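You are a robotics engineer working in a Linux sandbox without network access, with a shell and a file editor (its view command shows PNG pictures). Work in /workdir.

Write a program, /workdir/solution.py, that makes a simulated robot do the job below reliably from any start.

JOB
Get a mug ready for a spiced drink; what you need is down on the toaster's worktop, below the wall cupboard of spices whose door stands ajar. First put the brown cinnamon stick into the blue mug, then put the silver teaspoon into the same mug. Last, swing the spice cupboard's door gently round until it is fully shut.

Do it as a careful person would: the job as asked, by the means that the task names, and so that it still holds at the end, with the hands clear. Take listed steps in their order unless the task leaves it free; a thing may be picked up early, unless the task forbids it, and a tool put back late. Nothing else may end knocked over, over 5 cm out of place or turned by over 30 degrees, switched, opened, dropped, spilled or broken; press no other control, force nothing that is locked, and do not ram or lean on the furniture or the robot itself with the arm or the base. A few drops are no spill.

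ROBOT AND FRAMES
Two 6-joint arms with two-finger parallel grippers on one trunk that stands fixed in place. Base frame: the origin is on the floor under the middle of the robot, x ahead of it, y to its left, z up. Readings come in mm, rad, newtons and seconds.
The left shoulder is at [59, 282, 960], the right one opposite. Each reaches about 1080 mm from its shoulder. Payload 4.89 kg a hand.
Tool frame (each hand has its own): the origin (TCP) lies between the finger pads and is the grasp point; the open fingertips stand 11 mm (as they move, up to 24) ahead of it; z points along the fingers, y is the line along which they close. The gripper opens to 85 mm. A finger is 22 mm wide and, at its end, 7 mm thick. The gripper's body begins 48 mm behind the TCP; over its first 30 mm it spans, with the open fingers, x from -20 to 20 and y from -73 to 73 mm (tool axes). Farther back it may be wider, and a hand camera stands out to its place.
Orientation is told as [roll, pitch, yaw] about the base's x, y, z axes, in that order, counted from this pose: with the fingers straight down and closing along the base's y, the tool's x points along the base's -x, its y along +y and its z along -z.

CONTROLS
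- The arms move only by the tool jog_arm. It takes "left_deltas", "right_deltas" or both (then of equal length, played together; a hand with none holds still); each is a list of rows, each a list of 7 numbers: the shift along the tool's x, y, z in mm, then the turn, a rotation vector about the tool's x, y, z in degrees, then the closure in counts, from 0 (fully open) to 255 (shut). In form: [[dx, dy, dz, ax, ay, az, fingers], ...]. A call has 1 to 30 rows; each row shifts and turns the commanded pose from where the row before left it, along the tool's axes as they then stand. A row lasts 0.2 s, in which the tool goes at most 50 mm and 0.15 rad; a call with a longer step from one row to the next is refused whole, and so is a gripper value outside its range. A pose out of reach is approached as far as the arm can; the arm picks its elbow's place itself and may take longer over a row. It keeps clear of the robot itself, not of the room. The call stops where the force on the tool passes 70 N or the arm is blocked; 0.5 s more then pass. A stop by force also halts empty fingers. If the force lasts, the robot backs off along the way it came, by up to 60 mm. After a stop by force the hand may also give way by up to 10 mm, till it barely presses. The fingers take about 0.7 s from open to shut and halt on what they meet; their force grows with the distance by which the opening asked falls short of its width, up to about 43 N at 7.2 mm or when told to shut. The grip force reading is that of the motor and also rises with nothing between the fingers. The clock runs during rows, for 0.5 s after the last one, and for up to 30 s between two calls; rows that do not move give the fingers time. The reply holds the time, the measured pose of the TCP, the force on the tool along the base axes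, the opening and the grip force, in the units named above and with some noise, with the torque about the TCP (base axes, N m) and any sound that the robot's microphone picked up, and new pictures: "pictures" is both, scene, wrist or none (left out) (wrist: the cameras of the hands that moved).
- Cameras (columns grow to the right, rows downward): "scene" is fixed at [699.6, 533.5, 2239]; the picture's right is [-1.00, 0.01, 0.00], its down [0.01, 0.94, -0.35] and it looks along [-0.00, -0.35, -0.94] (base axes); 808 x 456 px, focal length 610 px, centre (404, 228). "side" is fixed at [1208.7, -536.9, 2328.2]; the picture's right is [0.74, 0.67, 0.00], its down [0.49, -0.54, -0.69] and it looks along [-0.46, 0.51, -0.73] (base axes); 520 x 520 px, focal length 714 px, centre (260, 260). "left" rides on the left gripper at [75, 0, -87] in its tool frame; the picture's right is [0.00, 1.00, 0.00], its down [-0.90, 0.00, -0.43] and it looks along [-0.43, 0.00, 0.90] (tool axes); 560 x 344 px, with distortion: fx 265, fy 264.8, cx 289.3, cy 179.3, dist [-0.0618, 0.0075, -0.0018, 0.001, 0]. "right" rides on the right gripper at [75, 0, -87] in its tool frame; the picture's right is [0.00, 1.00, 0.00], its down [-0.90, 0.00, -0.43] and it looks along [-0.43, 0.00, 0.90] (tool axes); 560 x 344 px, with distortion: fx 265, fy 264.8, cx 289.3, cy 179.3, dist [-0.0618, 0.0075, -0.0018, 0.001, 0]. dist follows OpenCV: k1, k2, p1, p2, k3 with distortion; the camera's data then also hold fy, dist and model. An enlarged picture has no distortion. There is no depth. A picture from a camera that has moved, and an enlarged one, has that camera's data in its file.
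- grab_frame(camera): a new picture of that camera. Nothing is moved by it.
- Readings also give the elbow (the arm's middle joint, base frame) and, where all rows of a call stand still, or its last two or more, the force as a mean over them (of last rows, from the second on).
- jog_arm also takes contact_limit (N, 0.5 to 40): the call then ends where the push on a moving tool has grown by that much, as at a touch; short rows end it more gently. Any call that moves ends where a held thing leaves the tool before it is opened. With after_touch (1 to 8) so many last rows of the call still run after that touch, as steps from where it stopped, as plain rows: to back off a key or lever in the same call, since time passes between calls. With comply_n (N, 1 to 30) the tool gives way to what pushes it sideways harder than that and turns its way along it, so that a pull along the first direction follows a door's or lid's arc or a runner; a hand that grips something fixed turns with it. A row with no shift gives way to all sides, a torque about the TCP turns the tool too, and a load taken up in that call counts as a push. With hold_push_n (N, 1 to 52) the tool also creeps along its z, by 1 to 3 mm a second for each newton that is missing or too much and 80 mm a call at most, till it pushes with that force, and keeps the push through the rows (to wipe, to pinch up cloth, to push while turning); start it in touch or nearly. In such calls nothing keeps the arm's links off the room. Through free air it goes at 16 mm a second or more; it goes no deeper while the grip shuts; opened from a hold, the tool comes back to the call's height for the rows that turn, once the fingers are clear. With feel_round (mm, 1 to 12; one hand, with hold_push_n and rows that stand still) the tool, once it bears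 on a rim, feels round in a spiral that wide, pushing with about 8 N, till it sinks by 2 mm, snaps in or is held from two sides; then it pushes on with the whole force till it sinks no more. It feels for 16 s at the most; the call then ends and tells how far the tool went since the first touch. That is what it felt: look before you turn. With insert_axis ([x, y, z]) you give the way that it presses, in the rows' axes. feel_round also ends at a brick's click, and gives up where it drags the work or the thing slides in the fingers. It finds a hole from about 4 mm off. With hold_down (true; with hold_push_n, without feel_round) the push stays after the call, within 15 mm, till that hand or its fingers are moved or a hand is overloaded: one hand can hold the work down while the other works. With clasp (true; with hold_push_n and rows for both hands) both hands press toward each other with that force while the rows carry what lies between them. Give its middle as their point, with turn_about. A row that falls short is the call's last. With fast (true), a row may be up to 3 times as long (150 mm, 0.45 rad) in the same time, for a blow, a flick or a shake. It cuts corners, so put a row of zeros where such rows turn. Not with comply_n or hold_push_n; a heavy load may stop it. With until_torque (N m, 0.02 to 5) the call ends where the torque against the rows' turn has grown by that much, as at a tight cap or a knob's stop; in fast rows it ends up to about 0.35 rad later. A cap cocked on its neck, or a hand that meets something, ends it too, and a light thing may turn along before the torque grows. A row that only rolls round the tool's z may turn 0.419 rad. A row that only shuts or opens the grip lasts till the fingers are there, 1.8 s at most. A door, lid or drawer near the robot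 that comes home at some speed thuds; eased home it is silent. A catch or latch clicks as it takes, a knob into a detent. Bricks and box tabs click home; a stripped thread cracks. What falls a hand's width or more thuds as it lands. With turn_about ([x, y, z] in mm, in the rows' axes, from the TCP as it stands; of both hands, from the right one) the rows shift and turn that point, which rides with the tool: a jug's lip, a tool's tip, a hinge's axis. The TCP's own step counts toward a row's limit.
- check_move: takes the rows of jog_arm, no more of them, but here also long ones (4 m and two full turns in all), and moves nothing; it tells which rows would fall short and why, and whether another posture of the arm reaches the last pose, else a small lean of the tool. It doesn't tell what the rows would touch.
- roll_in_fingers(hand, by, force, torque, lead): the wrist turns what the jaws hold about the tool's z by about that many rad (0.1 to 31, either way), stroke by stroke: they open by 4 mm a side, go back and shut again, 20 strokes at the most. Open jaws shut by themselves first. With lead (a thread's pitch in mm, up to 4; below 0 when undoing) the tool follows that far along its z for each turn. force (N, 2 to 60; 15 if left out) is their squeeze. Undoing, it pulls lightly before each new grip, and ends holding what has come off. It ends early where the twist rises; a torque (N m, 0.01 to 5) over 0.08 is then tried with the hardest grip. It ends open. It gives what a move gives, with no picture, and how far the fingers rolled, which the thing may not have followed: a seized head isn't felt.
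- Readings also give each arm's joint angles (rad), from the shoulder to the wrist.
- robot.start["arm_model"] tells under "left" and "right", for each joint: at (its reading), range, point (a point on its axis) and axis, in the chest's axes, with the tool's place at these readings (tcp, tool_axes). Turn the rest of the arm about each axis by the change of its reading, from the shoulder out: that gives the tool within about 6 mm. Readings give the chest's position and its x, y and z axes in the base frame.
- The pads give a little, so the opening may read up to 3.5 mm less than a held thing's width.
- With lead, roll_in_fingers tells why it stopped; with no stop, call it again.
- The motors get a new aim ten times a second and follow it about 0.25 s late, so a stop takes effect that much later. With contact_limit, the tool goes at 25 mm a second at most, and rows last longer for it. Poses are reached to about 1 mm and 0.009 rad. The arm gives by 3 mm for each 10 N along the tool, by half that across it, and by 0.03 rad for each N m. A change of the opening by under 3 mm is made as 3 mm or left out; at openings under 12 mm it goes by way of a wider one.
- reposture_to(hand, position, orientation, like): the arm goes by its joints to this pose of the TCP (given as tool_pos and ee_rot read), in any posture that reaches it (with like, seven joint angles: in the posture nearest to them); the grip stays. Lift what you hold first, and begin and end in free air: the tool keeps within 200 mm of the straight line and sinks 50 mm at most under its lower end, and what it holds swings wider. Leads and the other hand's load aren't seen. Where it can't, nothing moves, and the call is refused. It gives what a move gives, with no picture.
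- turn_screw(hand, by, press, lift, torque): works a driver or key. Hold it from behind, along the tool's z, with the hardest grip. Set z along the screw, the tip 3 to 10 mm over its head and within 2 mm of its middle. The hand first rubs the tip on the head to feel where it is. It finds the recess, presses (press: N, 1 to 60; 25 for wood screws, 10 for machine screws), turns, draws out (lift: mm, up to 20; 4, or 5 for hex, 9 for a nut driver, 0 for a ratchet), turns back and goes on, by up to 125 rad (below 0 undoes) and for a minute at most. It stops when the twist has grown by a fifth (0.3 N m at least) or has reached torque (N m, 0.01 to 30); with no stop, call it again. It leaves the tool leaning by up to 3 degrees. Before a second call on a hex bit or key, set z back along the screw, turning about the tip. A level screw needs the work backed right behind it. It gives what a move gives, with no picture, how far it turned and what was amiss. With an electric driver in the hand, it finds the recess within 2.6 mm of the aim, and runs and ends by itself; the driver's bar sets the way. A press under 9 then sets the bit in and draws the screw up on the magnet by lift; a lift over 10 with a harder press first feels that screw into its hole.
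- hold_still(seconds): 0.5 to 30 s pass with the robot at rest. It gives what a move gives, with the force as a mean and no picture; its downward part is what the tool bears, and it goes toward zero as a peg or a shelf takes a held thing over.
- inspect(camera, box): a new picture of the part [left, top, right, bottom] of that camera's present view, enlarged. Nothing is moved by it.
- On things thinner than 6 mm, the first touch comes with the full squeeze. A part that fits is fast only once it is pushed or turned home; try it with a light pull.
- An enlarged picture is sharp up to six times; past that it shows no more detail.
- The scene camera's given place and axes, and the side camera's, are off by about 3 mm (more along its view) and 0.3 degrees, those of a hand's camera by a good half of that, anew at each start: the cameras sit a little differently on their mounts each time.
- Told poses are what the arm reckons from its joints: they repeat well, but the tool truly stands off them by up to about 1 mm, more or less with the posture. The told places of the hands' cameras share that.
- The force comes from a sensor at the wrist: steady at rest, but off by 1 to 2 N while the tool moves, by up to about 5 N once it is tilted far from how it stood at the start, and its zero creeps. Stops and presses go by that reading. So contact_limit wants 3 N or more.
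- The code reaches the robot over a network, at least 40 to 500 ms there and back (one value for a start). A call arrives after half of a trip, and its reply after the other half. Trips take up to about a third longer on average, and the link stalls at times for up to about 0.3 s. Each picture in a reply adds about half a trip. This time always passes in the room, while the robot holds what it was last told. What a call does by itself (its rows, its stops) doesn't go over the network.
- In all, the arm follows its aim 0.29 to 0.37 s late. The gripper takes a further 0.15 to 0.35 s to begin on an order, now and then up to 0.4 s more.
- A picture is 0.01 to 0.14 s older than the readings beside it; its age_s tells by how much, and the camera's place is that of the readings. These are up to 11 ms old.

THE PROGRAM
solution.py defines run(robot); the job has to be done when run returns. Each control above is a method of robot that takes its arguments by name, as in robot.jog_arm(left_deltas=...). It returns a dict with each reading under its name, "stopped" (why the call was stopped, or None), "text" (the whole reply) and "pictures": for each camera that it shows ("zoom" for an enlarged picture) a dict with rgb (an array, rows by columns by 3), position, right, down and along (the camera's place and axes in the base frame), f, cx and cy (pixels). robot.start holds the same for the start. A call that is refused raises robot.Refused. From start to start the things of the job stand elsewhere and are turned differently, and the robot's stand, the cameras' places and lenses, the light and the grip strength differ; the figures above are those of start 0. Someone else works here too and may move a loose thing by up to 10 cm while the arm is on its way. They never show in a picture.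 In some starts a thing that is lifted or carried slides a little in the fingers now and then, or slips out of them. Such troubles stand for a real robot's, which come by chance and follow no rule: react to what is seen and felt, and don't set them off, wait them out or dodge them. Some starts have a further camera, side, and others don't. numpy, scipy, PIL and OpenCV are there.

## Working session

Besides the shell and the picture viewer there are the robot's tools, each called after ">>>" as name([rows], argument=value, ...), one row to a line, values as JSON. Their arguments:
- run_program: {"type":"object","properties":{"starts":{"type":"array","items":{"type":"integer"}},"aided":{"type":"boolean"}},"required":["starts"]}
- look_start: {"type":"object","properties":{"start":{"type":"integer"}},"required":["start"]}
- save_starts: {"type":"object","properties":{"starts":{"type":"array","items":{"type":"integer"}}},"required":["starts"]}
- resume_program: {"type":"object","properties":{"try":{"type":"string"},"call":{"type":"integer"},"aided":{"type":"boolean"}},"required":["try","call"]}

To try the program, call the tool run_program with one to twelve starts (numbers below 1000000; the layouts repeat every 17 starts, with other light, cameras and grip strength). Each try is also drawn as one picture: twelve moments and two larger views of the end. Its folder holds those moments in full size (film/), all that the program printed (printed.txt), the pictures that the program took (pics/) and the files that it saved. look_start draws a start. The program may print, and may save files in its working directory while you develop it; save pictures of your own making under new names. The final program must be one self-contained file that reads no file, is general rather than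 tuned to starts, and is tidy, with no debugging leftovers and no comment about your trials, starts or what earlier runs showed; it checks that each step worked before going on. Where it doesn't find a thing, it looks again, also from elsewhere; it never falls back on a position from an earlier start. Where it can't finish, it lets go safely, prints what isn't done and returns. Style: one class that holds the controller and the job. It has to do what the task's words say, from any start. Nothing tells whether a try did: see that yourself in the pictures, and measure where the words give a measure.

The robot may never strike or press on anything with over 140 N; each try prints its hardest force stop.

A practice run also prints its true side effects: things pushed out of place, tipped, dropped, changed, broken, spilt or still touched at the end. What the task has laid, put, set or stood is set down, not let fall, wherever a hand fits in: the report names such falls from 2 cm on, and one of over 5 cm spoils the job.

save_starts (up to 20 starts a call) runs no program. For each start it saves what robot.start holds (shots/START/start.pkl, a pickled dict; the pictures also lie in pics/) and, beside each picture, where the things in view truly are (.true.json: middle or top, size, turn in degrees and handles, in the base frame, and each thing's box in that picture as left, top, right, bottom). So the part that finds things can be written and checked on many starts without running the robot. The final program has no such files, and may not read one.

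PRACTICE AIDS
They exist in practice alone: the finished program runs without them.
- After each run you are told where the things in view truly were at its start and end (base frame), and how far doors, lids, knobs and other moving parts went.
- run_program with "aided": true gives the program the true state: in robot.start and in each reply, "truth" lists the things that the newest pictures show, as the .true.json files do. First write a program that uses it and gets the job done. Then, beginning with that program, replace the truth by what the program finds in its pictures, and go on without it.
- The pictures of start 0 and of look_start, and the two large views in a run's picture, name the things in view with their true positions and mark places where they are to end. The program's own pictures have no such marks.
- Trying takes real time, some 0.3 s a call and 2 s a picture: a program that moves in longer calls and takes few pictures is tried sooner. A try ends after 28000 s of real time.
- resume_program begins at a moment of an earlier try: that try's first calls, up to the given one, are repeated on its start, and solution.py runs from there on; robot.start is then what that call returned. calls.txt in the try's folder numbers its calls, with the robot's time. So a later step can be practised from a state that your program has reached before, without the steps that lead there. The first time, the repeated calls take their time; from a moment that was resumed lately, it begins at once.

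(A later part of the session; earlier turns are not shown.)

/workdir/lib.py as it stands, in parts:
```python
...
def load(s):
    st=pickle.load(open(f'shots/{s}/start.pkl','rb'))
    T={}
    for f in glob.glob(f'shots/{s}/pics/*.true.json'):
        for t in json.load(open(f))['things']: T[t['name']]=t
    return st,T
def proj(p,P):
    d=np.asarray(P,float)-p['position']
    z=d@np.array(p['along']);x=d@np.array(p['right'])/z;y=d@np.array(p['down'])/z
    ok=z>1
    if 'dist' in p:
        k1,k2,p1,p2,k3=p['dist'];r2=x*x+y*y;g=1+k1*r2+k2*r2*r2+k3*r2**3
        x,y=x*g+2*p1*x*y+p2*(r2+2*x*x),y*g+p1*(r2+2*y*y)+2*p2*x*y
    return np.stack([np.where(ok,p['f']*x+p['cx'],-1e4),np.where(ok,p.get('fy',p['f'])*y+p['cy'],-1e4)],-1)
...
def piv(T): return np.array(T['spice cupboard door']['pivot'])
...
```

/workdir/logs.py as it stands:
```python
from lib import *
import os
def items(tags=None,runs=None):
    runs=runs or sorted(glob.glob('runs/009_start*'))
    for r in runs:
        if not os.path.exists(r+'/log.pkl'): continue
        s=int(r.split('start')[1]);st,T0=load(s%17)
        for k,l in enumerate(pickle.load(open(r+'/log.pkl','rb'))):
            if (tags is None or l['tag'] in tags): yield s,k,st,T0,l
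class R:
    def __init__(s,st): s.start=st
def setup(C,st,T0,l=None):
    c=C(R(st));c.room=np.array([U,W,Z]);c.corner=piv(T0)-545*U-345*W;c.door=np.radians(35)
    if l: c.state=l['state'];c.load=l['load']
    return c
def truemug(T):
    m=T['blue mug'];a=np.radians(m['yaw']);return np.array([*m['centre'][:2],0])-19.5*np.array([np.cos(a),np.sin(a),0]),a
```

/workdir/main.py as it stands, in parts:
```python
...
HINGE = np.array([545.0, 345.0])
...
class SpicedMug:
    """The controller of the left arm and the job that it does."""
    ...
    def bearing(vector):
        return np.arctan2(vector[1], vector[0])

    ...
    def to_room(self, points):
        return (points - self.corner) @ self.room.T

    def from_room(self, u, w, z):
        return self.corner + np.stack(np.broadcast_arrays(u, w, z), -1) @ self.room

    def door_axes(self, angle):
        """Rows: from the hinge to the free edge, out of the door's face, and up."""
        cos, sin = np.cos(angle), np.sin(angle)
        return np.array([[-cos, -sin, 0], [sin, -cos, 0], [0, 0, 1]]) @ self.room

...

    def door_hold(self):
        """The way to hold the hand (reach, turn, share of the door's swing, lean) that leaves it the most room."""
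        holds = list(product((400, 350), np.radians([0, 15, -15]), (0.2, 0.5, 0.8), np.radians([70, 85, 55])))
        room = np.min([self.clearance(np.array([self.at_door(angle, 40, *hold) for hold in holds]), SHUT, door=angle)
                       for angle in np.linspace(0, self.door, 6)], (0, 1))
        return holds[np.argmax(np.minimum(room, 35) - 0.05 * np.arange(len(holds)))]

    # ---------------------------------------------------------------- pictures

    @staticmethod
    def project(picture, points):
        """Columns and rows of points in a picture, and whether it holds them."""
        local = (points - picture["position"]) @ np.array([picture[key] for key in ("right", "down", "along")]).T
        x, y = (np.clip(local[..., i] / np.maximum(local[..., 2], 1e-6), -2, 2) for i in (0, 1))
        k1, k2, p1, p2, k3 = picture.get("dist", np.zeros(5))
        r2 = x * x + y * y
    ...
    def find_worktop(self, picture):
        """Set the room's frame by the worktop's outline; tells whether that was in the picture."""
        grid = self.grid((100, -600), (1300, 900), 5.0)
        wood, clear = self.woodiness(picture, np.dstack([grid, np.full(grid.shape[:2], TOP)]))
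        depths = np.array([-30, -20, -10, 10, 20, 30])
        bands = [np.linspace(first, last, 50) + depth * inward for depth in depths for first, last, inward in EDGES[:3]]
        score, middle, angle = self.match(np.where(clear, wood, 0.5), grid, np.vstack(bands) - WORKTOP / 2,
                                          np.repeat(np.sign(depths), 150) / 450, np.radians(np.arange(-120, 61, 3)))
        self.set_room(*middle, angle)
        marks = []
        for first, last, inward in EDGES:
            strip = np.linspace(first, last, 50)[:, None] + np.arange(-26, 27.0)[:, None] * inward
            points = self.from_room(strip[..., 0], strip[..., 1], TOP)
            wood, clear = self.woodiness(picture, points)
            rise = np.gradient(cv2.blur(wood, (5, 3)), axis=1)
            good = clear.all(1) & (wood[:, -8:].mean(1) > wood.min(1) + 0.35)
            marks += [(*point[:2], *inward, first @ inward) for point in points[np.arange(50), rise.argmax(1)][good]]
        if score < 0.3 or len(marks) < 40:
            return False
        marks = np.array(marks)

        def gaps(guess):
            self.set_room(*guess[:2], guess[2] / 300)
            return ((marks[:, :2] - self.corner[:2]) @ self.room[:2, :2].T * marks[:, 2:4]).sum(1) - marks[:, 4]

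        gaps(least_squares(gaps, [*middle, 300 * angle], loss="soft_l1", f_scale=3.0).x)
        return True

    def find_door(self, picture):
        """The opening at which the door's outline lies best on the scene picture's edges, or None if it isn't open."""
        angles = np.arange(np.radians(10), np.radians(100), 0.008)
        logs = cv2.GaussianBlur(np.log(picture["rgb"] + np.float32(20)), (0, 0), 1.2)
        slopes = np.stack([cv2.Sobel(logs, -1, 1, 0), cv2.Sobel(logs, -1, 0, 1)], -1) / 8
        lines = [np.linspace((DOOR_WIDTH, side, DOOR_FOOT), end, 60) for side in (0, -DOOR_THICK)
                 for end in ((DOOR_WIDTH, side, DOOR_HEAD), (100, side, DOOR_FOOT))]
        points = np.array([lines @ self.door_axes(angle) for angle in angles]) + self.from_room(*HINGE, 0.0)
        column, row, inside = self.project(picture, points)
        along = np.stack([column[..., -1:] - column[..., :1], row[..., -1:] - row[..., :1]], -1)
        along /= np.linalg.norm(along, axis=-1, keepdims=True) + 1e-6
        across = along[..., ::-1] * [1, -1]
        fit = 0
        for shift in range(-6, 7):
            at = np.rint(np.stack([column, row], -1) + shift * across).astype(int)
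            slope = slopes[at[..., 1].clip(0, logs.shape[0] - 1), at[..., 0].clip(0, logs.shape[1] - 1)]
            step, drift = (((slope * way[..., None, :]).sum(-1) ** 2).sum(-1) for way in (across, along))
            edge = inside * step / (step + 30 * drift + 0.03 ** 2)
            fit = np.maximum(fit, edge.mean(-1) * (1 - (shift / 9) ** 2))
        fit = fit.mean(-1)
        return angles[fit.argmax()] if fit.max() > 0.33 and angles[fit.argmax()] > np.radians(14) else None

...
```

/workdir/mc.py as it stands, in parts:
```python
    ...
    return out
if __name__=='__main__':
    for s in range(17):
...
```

```bash
cd /workdir && cat > t19.py <<'E'
from logs import *
from main import *
import main,sys,inspect,re,textwrap
from multiprocessing import Pool
src=textwrap.dedent(inspect.getsource(SpicedMug.find_door)).replace("    return angles[fit","    self.dbg=(fit.max(),np.degrees(angles[fit.argmax()]),fit[abs(np.degrees(angles)-35)<3].max(),fit[abs(np.degrees(angles)-35)>6].max())\n    return angles[fit")
exec(src,main.__dict__);SpicedMug.find_door=main.find_door
src=textwrap.dedent(inspect.getsource(SpicedMug.find_worktop)).replace("    if score < 0.3","    self.dbg0=(score,len(marks))\n    if score < 0.3")
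exec(src,main.__dict__);SpicedMug.find_worktop=main.find_worktop
def one(s):
    cv2.setNumThreads(1);st,T=load(s);c=SpicedMug(R(st));ok=c.find_worktop(st['pictures']['left'])
    e=c.to_room(piv(T))[:2]-HINGE;ang=np.degrees(c.bearing(c.room[0]))+45
    d=c.find_door(st['pictures']['scene'])
    return (s,ok,*c.dbg0,*e,ang,*c.dbg)
if __name__=='__main__':
    S=sorted(int(x) for x in os.listdir('shots'))
    with Pool(2) as P: O=np.array(P.map(one,S))
    np.save('t19.npy',O);np.set_printoptions(suppress=True,linewidth=200,precision=2)
    print(len(O),'s ok score marks du dw ang fit angle fit35 fitother')
    for k,sg in ((2,1),(3,1),(9,1)): print(O[np.argsort(sg*O[:,k])[:4]]);print()
    print(O[np.argsort(-np.abs(O[:,4:6]).max(1))[:3]]);print(O[np.argsort(O[:,9]-O[:,10])[:3]]);print(np.percentile(O,[0,5,50,95,100],axis=0))
E
OMP_NUM_THREADS=1 python3 t19.py
```

```text
57 s ok score marks du dw ang fit angle fit35 fitother
[[  1.     1.     0.43 112.    -8.81   2.29  -1.61   0.53  35.21   0.53   0.29]
 [  0.     1.     0.44 115.    -2.78  -0.34  -0.07   0.49  33.84   0.49   0.21]
 [ 17.     1.     0.44 115.    -4.93   3.48  -0.47   0.52  34.75   0.52   0.24]
 [  3.     1.     0.46 114.     2.86 -13.94   1.17   0.43  34.75   0.43   0.24]]

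[[   9.      1.      0.49   74.      1.02    2.94   -0.21    0.57   35.21    0.57    0.24]
 [  26.      1.      0.5    74.     -2.05   -7.25   -0.29    0.45   36.13    0.45    0.29]
 [2015.      1.      0.48   75.      3.75   -3.48    0.58    0.55   34.75    0.55    0.27]
 [1709.      1.      0.48   75.     -0.42   -0.71    0.31    0.21   31.54    0.2     0.17]]

[[1709.      1.      0.48   75.     -0.42   -0.71    0.31    0.21   31.54    0.2     0.17]
 [1712.      1.      0.71  156.      0.79    1.03   -0.1     0.32   37.5     0.32    0.14]
 [   3.      1.      0.46  114.      2.86  -13.94    1.17    0.43   34.75    0.43    0.24]
 [  24.      1.      0.67  156.     -0.6    -5.57    0.5     0.43   34.75    0.43    0.26]]

[[  3.     1.     0.46 114.     2.86 -13.94   1.17   0.43  34.75   0.43   0.24]
 [ 34.     1.     0.48 117.    -4.2   13.32  -1.2    0.62  34.75   0.62   0.26]
 [  1.     1.     0.43 112.    -8.81   2.29  -1.61   0.53  35.21   0.53   0.29]]
[[1709.      1.      0.48   75.     -0.42   -0.71    0.31    0.21   31.54    0.2     0.17]
 [  29.      1.      0.72  152.     -5.16    2.72   -0.3     0.48   36.13    0.48    0.37]
 [2016.      1.      0.6   135.     -1.07    6.78   -1.14    0.45   35.21    0.45    0.33]]
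[[   0.      1.      0.43   74.     -8.81  -13.94   -1.61    0.21   31.54    0.2     0.14]
 [   2.8     1.      0.45   75.     -5.2    -7.31   -1.15    0.43   33.84    0.43    0.17]
 [  28.      1.      0.6   136.      0.76    1.03   -0.1     0.51   35.21    0.51    0.26]
 [2014.2     1.      0.72  163.      3.85    6.08    0.76    0.62   36.13    0.62    0.31]
 [2017.      1.      0.73  178.      5.57   13.32    1.17    0.63   37.5     0.63    0.37]]
```

```bash
cd /workdir && cat > t20.py <<'E'
from logs import *
from main import *
import sys
out=[]
for s in map(int,sys.argv[1:]):
    st,T=load(s);c=setup(SpicedMug,st,T);p=st['pictures']['scene'];im=p['rgb'][...,::-1].copy()
    print(s,np.round(p['position']),np.round(p['along'],2),p['f'],'dist' in p,'side' in st['pictures'])
    for side in (0,-18):
        for end in ((517,side,2036),(100,side,1310)):
            q=np.linspace((517,side,1310),end,12)@c.door_axes(c.door)+c.from_room(*HINGE,0.)
            for x,y in proj(p,q): cv2.circle(im,(int(x),int(y)),1,(0,0,255),-1)
    out.append(cv2.resize(im[:400,150:650],None,fx=1.1,fy=1.1))
cv2.imwrite('v3.png',np.hstack(out))
E
python3 t20.py 1709 1712 9
```

```text
1709 [ 675.  259. 2321.] [-0.02 -0.02 -1.  ] 608.4 False True
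1712 [ 852.   74. 2301.] [-0.33  0.04 -0.94] 559.6 False True
9 [ 332.   34. 2281.] [ 0.39  0.26 -0.88] 495.3 False True
```

View /workdir/v3.png

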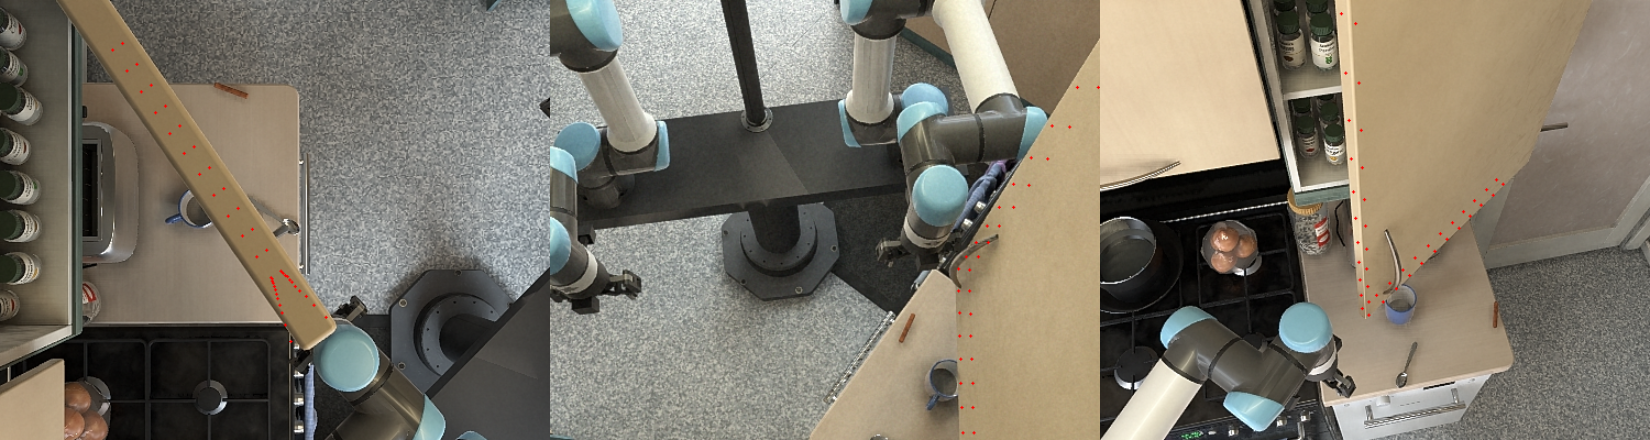

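```bash
cd /workdir && ls && wc -l main.py && sed -n 1,330p main.py
```

```text
cmp.py
core.py
core_old.py
dev.py
dev_base.py
dev_drag.py
dev_slip.py
ev.py
exp1.py
exp2.py
kin.py
lib.py
logs.py
main.py
main_v1.py
main_v2.py
mc.py
mont.py
ov.py
pics
rep.py
res.py
runs
see.py
see_bak.py
shots
show1.py
show2.py
show3.py
show4.py
show5.py
show6.py
show7.py
sim.py
sim1.txt
sim2.txt
sim3.txt
simrep.sh
solution.py
spoon.pkl
spoonlab.py
spoonlab2.py
start0
summ.py
t1.py
t10.py
t11.pkl
t11.py
t12.py
t13.py
t14.py
t15.py
t16.py
t17.py
t18.py
t19.npy
t19.py
t2.py
t20.py
t3.py
t4.py
t5.py
t6.py
t7.py
t8.pkl
t8.py
t9.py
tiles.py
v
v1.png
v2.png
v3.png
992 main.py
"""Put the cinnamon stick and then the teaspoon into the blue mug, and shut the spice cupboard.

A pose is (x, y, z, heading, lean): the TCP, the way the hand faces, and how far the fingers are
raised from straight down toward that way. The pads always stay upright, so a thing gripped by its
tail with a leaning hand hangs tip down once the hand leans the other way.
Lengths are in mm, angles in rad.
"""
from itertools import product
from math import comb

import cv2
import numpy as np
from scipy.ndimage import map_coordinates
from scipy.optimize import least_squares, minimize
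from scipy.spatial.transform import Rotation

UP = np.array([0.0, 0.0, 1.0])
RISE = np.array([0.0, 0.0, 1.0, 0.0, 0.0])
TURN = np.array([0.0, 0.0, 0.0, 1.0, 0.0])
# Weights that make a length of a change of pose.
SPAN = np.array([1.0, 1.0, 1.0, 150.0, 150.0])

# The kitchen, measured from the worktop's corner by the cooker: u along the front edge, w to the wall.
TOP = 910.0
WORKTOP = np.array([500.0, 345.0])
# Where the wood ends, as first point, last point and inward way: front, cooker, far end, toaster's foot.
EDGES = np.array([[[20, -6], [450, -6], [0, 1]], [[-9, 20], [-9, 330], [1, 0]],
                  [[498, 50], [498, 345], [-1, 0]], [[220, 343], [320, 343], [0, -1]]], float)
FURNITURE = np.array([
    [[132, 345, TOP], [460, 530, 1100]],     # toaster
    [[-8, 415, TOP], [100, 525, 1165]],      # jar
    [[20, 360, 1240], [550, 700, 2100]],     # spice cupboard
    [[-620, 310, 1440], [22, 700, 2100]],    # hood
    [[-620, -60, 0], [-5, 700, 930]],        # cooker
    [[-620, 300, TOP], [-60, 700, 1090]],    # pans on its back burners
    [[-620, 640, 0], [1500, 800, 2400]],     # wall
])
HINGE = np.array([545.0, 345.0])
DOOR_WIDTH, DOOR_THICK, DOOR_FOOT, DOOR_HEAD = 517.0, 18.0, 1310.0, 2036.0
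DOOR_PARTS = np.array([
    [[0, -DOOR_THICK, DOOR_FOOT], [DOOR_WIDTH, 0, DOOR_HEAD]],
    [[461, 0, 1340], [481, 36, 1595]],       # handle
])

MUG, STICK, SPOON = "blue mug", "cinnamon stick", "teaspoon"
MUG_RADIUS, MUG_WALL, MUG_FLOOR, MUG_RIM, MUG_HANDLE = 39.0, 4.0, TOP + 6, TOP + 92, 78.0
CIRCLE = np.radians(np.arange(0.0, 360.0, 4.0))
# The middle line of the mug's handle, as distance from the mug's axis and height.
HANDLE_LINE = np.array([[48, 79], [56, 79], [64, 78], [71, 71], [73, 62], [73, 52], [73, 42], [71, 33],
                        [64, 26], [56, 25], [48, 25]]) + [0.0, TOP]
LENGTH = {STICK: 75.0, SPOON: 135.0}
AXIS_HEIGHT = {STICK: 4.5, SPOON: 4.0}
# Half width at distances from the tip, the end that goes into the mug first.
OUTLINE = {
    STICK: ([0, 75], [5.2, 5.2]),
    SPOON: ([0, 4, 12, 22, 32, 40, 46, 70, 100, 122, 131, 135], [1, 7, 11.5, 13, 11, 6, 2.6, 2.6, 4.5, 6, 5, 1]),
}
# Grips: distances from the tail, and leans of the hand in degrees, the best ones first.
GRIPS = {STICK: ([8], [-50, -42, -34, -25, -15]), SPOON: ([16, 26], [-20, -30, -10, 0])}
# The opening asked for a hold; the stick is brittle and gets a light squeeze.
SQUEEZE = {STICK: 7.0, SPOON: 0.0}
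# The least score of a match. A place's doubt grows with the camera's distance and as sight and score fall.
FOUND = {MUG: 0.4, STICK: 0.48, SPOON: 0.35}
SURE = 350.0
# Views of the worktop, whole and part by part: spot, distance, and the hand's turns and leans in degrees.
TURNS, LEANS = np.array([0, 20, -20, 40, -40, 60, -60]), np.array([15, 5, 25, 35])
VIEWS = [((250, 170), 330, TURNS + 20, LEANS + 10)]
VIEWS += [(spot, 250, TURNS, LEANS) for spot in ((120, 80), (400, 80), (400, 270), (230, 280), (70, 300))]
VIEWS += [((300, 200), 280, TURNS + 80, LEANS), ((200, 200), 280, TURNS - 70, LEANS)]

PAD_HALF, PAD_THICK, TIP = 11.0, 7.0, 24.5
SHUT, LOOSE, OPEN = 0.0, 20.0, 30.0
HOVER, DRAG = 40.0, 50.0
# The hand camera's place, and a line of sight that passes well clear of the fingers (tool frame).
CAMERA, SIGHT = np.array([75.0, 0.0, -87.0]), np.array([-0.3, 0.0, 0.954])


class SpicedMug:
    """The controller of the left arm and the job that it does."""

    def __init__(self, robot):
        self.robot = robot
        self.state = robot.start
        self.rng = np.random.default_rng(0)
        self.gap = float(self.reading("gripper_width"))
        self.heading = 0.0
        self.clicked = False
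        self.load = self.picked_at = None
        self.corner = self.room = self.door = None
        self.waiting, self.stood = [STICK, SPOON], set()
        self.places, self.doubt = {}, {}
        self.handle_votes = np.zeros(len(CIRCLE))
        self.other_arm = np.array(self.state["right_tool_pos"]) + np.array([[[-450, -90, -30], [110, 90, 600]]])
        self.read_arm()

    # ---------------------------------------------------------------- arm and hand

    def read_arm(self):
        """Take the link lengths from the arm's model."""
        model = self.state["arm_model"]["left"]
        point, across = np.array(model["point"]), np.array(model["axis"][1])
        offset = (point - point[0]) @ across
        flat = point - np.outer(offset, across)
        down = np.array(model["tool_axes"][2])
        self.base = self.state["chest position"] + point[0]
        self.upper_side, self.fore_side, self.wrist_side = offset[2], offset[3], offset[5]
        self.upper = np.linalg.norm(flat[3] - flat[2])
        self.fore = np.linalg.norm(flat[4] - flat[3])
        self.link = np.linalg.norm(np.cross(point[6] - point[5], down))
        self.tool = (np.array(model["tcp"]) - point[5]) @ down

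    @staticmethod
    def way(angle):
        """Level unit vectors at these angles."""
        return np.stack([np.cos(angle), np.sin(angle), np.zeros_like(angle)], -1)

    @staticmethod
    def bearing(vector):
        return np.arctan2(vector[1], vector[0])

    @staticmethod
    def wrap(angle):
        return (angle + np.pi) % (2 * np.pi) - np.pi

    @classmethod
    def axes(cls, poses):
        """The tool's x, y and z, as rows."""
        ahead, lean = cls.way(poses[..., 3]), poses[..., 4:5]
        return np.stack([-np.cos(lean) * ahead - np.sin(lean) * UP, np.cross(UP, ahead),
                         np.sin(lean) * ahead - np.cos(lean) * UP], -2)

    def reading(self, name):
        return np.array(self.state[f"left_{name}"], float)

    def tool_axes(self):
        return (Rotation.from_euler("xyz", self.reading("ee_rot")).as_matrix() * [-1, 1, -1]).T

    def pose(self):
        """The measured pose, with the heading counted through from the last one."""
        _, y, z = self.tool_axes()
        heading = self.heading + self.wrap(self.bearing(y) - np.pi / 2 - self.heading)
        return np.array([*self.reading("tool_pos"), heading, np.arctan2(z @ self.way(heading), -z[2])])

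    def arm_balls(self, poses, axes):
        """Centres and radii of balls that cover the arm, and how much play its joints have left."""
        wrist = poses[:, :3] - self.tool * axes[:, 2]
        reach = wrist - self.base
        span = np.maximum(np.hypot(reach[:, 0], reach[:, 1]), abs(self.wrist_side) + 1)
        yaw = self.bearing(reach.T) - np.arcsin(self.wrist_side / span)
        ahead, across = self.way(yaw), self.way(yaw + np.pi / 2)
        link = np.cross(axes[:, 2], across)
        bend = np.linalg.norm(link, axis=1)
        link /= np.maximum(bend, 1e-6)[:, None]
        knuckle = wrist - self.link * link
        out, high = ((knuckle - self.base) * ahead).sum(1), knuckle[:, 2] - self.base[2]
        far = np.hypot(out, high)
        lift = np.arctan2(high, out) + np.arccos(
            np.clip((self.upper ** 2 + far ** 2 - self.fore ** 2) / (2 * self.upper * far), -1, 1))
        elbow = self.base + self.upper * (np.cos(lift)[:, None] * ahead + np.sin(lift)[:, None] * UP)
        fore_end = knuckle + (self.fore_side - self.wrist_side) * across
        twist = np.arctan2(-(link * axes[:, 1]).sum(1), -(link * axes[:, 0]).sum(1))
        twist = poses[:, 3] - yaw + self.wrap(twist - poses[:, 3] + yaw)
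        play = np.min([4 * (168 - np.degrees(abs(twist))), 2 * (np.degrees(np.arcsin(np.minimum(bend, 1))) - 20),
                       self.upper + self.fore - 5 - far, far - 250], 0)
        centres = [wrist + (knuckle - wrist) * t for t in (0.4, 0.8, 1.22)]
        centres += [knuckle + (fore_end - knuckle) * t for t in (0.35, 0.7, 1.1)]
        centres += [fore_end + (elbow + self.fore_side * across - fore_end) * t for t in np.linspace(0, 1, 9)]
        centres += [elbow + self.upper_side * across]
        return np.stack(centres, 1), np.array([46] * 13 + [55, 65, 75]), play

    @classmethod
    def hand_balls(cls, gap, load):
        """Balls (x, y, z, radius) that cover the hand and its load, in the tool frame."""
        half = gap / 2
        back = 13 * (max(half - 5, 0) / 37.5) ** 2
        finger = [(side * x, half + y, z - back, r) for side in (-1, 1) for x, y, z, r in (
            (6, 3.5, 19, 6.5), (5.5, 5, 8, 7.5), (5, 6, -3, 8), (5, 9, -14, 10), (10, 7, -27, 11), (5, 24, -23, 10.5))]
        finger += [(0, 39 + 0.6 * half, -42, 15), (0, 54 + 0.2 * half, -63, 15), (0, 12 + half / 2, -52, 22),
                   (0, 22, -82, 25)]
        body = [(0, 0, z, 43) for z in (-118, -150, -185, -222, -262)]
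        body += [(-40, 0, -100, 28), (80, 0, -98, 21), (52, 0, -112, 12)]
        balls = np.array(finger + [(x, -y, z, r) for x, y, z, r in finger] + body)
        return balls if load is None else np.vstack([balls, cls.load_balls(*load)])

    @staticmethod
    def load_balls(name, tip, tail):
        """Balls that cover the held stick or spoon."""
        at = np.linspace(5, LENGTH[name] - 5, int(LENGTH[name] / 9))
        side = np.maximum(np.interp(at, *OUTLINE[name]) - 5.5, 0)
        line = tip + np.outer(at / LENGTH[name], tail - tip)
        wide = side > 1
        shift = np.outer(side[wide], [0, 1, 0])
        centres = np.vstack([line[~wide], line[wide] + shift, line[wide] - shift])
        return np.c_[centres, np.full(len(centres), 5.5)]

    def balls(self, poses, gap, load):
        """Centres and radii of the balls of hand, load and arm for a list of poses, and the joints' play."""
        axes, hand = self.axes(poses), self.hand_balls(gap, load)
        arm, arm_radii, play = self.arm_balls(poses, axes)
        return np.concatenate([poses[:, None, :3] + hand[:, :3] @ axes, arm], 1), np.r_[hand[:, 3], arm_radii], play

    # ---------------------------------------------------------------- the room

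    def set_room(self, x, y, angle):
        """Place the kitchen by the middle of the worktop and the way of its front edge."""
        self.room = np.array([self.way(angle), self.way(angle + np.pi / 2), UP])
        self.corner = np.array([x, y, 0]) - np.append(WORKTOP / 2, 0) @ self.room

    def to_room(self, points):
        return (points - self.corner) @ self.room.T

    def from_room(self, u, w, z):
        return self.corner + np.stack(np.broadcast_arrays(u, w, z), -1) @ self.room

    def door_axes(self, angle):
        """Rows: from the hinge to the free edge, out of the door's face, and up."""
        cos, sin = np.cos(angle), np.sin(angle)
        return np.array([[-cos, -sin, 0], [sin, -cos, 0], [0, 0, 1]]) @ self.room

    @staticmethod
    def box_distance(points, boxes):
        """Signed distance to the nearest of some upright boxes."""
        parts = [np.ascontiguousarray(points[..., i], np.float32) for i in range(3)]
        nearest = np.inf
        for low, high in np.asarray(boxes, np.float32):
            x, y, z = (np.maximum(a - part, part - b) for a, b, part in zip(low, high, parts))
            outside = np.sqrt(np.maximum(x, 0) ** 2 + np.maximum(y, 0) ** 2 + np.maximum(z, 0) ** 2)
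            nearest = np.minimum(nearest, outside + np.minimum(np.maximum(np.maximum(x, y), z), 0))
        return nearest

    @staticmethod
    def segment_distance(points, first, last):
        """Distance to segments, and how far along them the nearest points lie (0 to 1)."""
        along = last - first
        part = np.clip(((points - first) * along).sum(-1) / ((along ** 2).sum(-1) + 1e-9), 0, 1)
        return np.linalg.norm(first + part[..., None] * along - points, axis=-1), part

    def mug_distance(self, points, hollow):
        """Distance to the mug's wall alone, or to all of it; an unseen mug may stand anywhere."""
        over = points[..., 2] - MUG_RIM
        if MUG not in self.places:
            return over
        offset = points - self.places[MUG]
        radius = np.hypot(offset[..., 0], offset[..., 1])
        out = abs(radius - MUG_RADIUS + MUG_WALL / 2) - MUG_WALL / 2 if hollow else radius - MUG_RADIUS
        body = np.hypot(np.maximum(out, 0), np.maximum(over, 0)) + np.minimum(np.maximum(out, over), 0)
        if SPOON in self.stood:
            body = np.minimum(body, np.hypot(np.maximum(radius - 45, 0), np.maximum(abs(over - 15) - 20, 0)) - 17)
        if self.handle_votes.max() < 0.1:
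            return np.minimum(body, np.hypot(np.maximum(abs(radius - 60) - 18, 0), np.maximum(over + 8, 0)))
        way = CIRCLE[self.handle_votes.argmax()]
        local = offset @ np.array([self.way(way), self.way(way + np.pi / 2), UP]).T
        return np.minimum(body, self.box_distance(local, [[[MUG_RADIUS, -10, TOP], [MUG_HANDLE, 10, MUG_RIM - 6]]]))

    def clearance(self, poses, gap, load=None, hollow=False, door=None):
        """For each pose the room left to furniture and joint limits, to the mug, and to the worktop."""
        centres, radii, play = self.balls(poses.reshape(-1, 5), gap, load)
        at_door = (centres - self.from_room(*HINGE, 0.0)) @ self.door_axes(self.door if door is None else door).T
        height = centres[..., 2] - TOP
        fixed = np.min([self.box_distance(self.to_room(centres), FURNITURE), self.box_distance(at_door, DOOR_PARTS),
                        self.box_distance(centres, self.other_arm), np.where(radii > 12, height + 10, np.inf)], 0)
        rooms = np.minimum(fixed, play[:, None] + radii), self.mug_distance(centres, hollow), height
        return np.array([(room - radii).min(1).reshape(poses.shape[:-1]) for room in rooms])

    def other_distance(self, points, name):
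        """Distance to what lies on the worktop besides the named thing."""
        for other in set(self.places) - {MUG, name}:
            distance, part = self.segment_distance(points, *self.places[other] + (TOP + AXIS_HEIGHT[other]) * UP)
            return distance - np.interp(part * LENGTH[other], *OUTLINE[other])
        return np.full(points.shape[:-1], np.inf)

    def room_to_grip(self, poses, name):
        """For each pose on the worktop the room that the open hand has there and on its way down."""
        far, mug, _ = self.clearance(poses[:, None] + np.outer([0, HOVER / 2, HOVER], RISE), OPEN).min(-1)
        centres, radii, _ = self.balls(poses, OPEN, None)
        return np.min([far - 4, mug + 4, (self.other_distance(centres, name) - radii).min(1) + 8], 0)

    # ---------------------------------------------------------------- planning

    @staticmethod
    def curve(knots, count):
        """Poses along Bezier curves."""
        order, t = knots.shape[-2] - 1, np.linspace(0, 1, count)[:, None]
        k = np.arange(order + 1)
        return (np.array([comb(order, i) for i in k]) * t ** k * (1 - t) ** (order - k)) @ knots

    def plan(self, start, goal):
        """A smooth free path, or None; what is carried stays low and well over the worktop."""
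        def lack(poses, margins, slope):
            """How far poses fall short of the margins, which taper off to the room that the ends have."""
            tapers = [room + slope * np.linalg.norm((poses - end) * SPAN, axis=-1, keepdims=True)
                      for room, end in zip(at_ends, (start, goal))]
            room = np.moveaxis(self.clearance(poses, self.gap, self.load), 0, -1)
            return np.maximum(np.minimum(np.minimum(*tapers), margins) - room, 0)

        def cost(knots, edge_toll):
            poses = self.curve(knots, 36)
            steps = np.linalg.norm(np.diff(poses, axis=1) * SPAN, axis=-1)
            short = lack(poses, [45, 28, 28], 0.25)
            toll = 1 + (0.15 * short + 0.03 * short ** 2).sum(-1)
            if self.load is not None:
                middle = self.to_room(poses[..., :3] + (self.load[1] + self.load[2]) / 2 @ self.axes(poses))
                outside = np.maximum(abs(middle[..., :2] - WORKTOP / 2) - WORKTOP / 2 + 90, 0).sum(-1)
                toll += outside / 25 + edge_toll * np.maximum(outside - 50, 0) ** 2 + (middle[..., 2] - TOP) / 60
            return ((steps + 3) * (toll[:, 1:] + toll[:, :-1])).sum(1)

        at_ends = self.clearance(np.array([start, goal]), self.gap, self.load).T
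        if at_ends[1].min() < 4:
            return None
        straight = np.linspace(start, goal, 6)
        size = min(1.0, np.linalg.norm((goal - start) * SPAN) / 300 + 0.03)
        for boldness, margin, edge_toll in zip((size, 1, 1.5, 0.6, 1, 1.5, 0.6, 2, 1),
                                               (34, 30, 26, 24, 24, 26, 24, 22, 20),
                                               (0.015, 0.015, 0.01, 0.008, 0.004, 0.001, 0, 0, 0)):
            best, mean = straight, straight
            spread = boldness * np.outer([0, 1, 1, 1, 1, 0], [110, 110, 110, 0.6, 0.5])
            for _ in range(14):
                noise = self.rng.normal(size=(70, 6, 5)) + self.rng.normal(size=(70, 1, 5))
                knots = np.concatenate([[best], mean + 0.7 * noise * spread])
                elite = knots[np.argsort(cost(knots, edge_toll))[:8]]
                best, mean, spread = elite[0], elite.mean(0), 0.45 * spread + 0.6 * elite.std(0)
            path = self.curve(best, 200)
            if lack(path, [margin, 20, 20], 0.1).max() < 4:
                return path
        return None

    def insertion(self, load):
        """The best path from over the mug to where the load's tip stands on its floor, and its cost."""
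        _, tip, tail = load
        mug = self.places[MUG]
```

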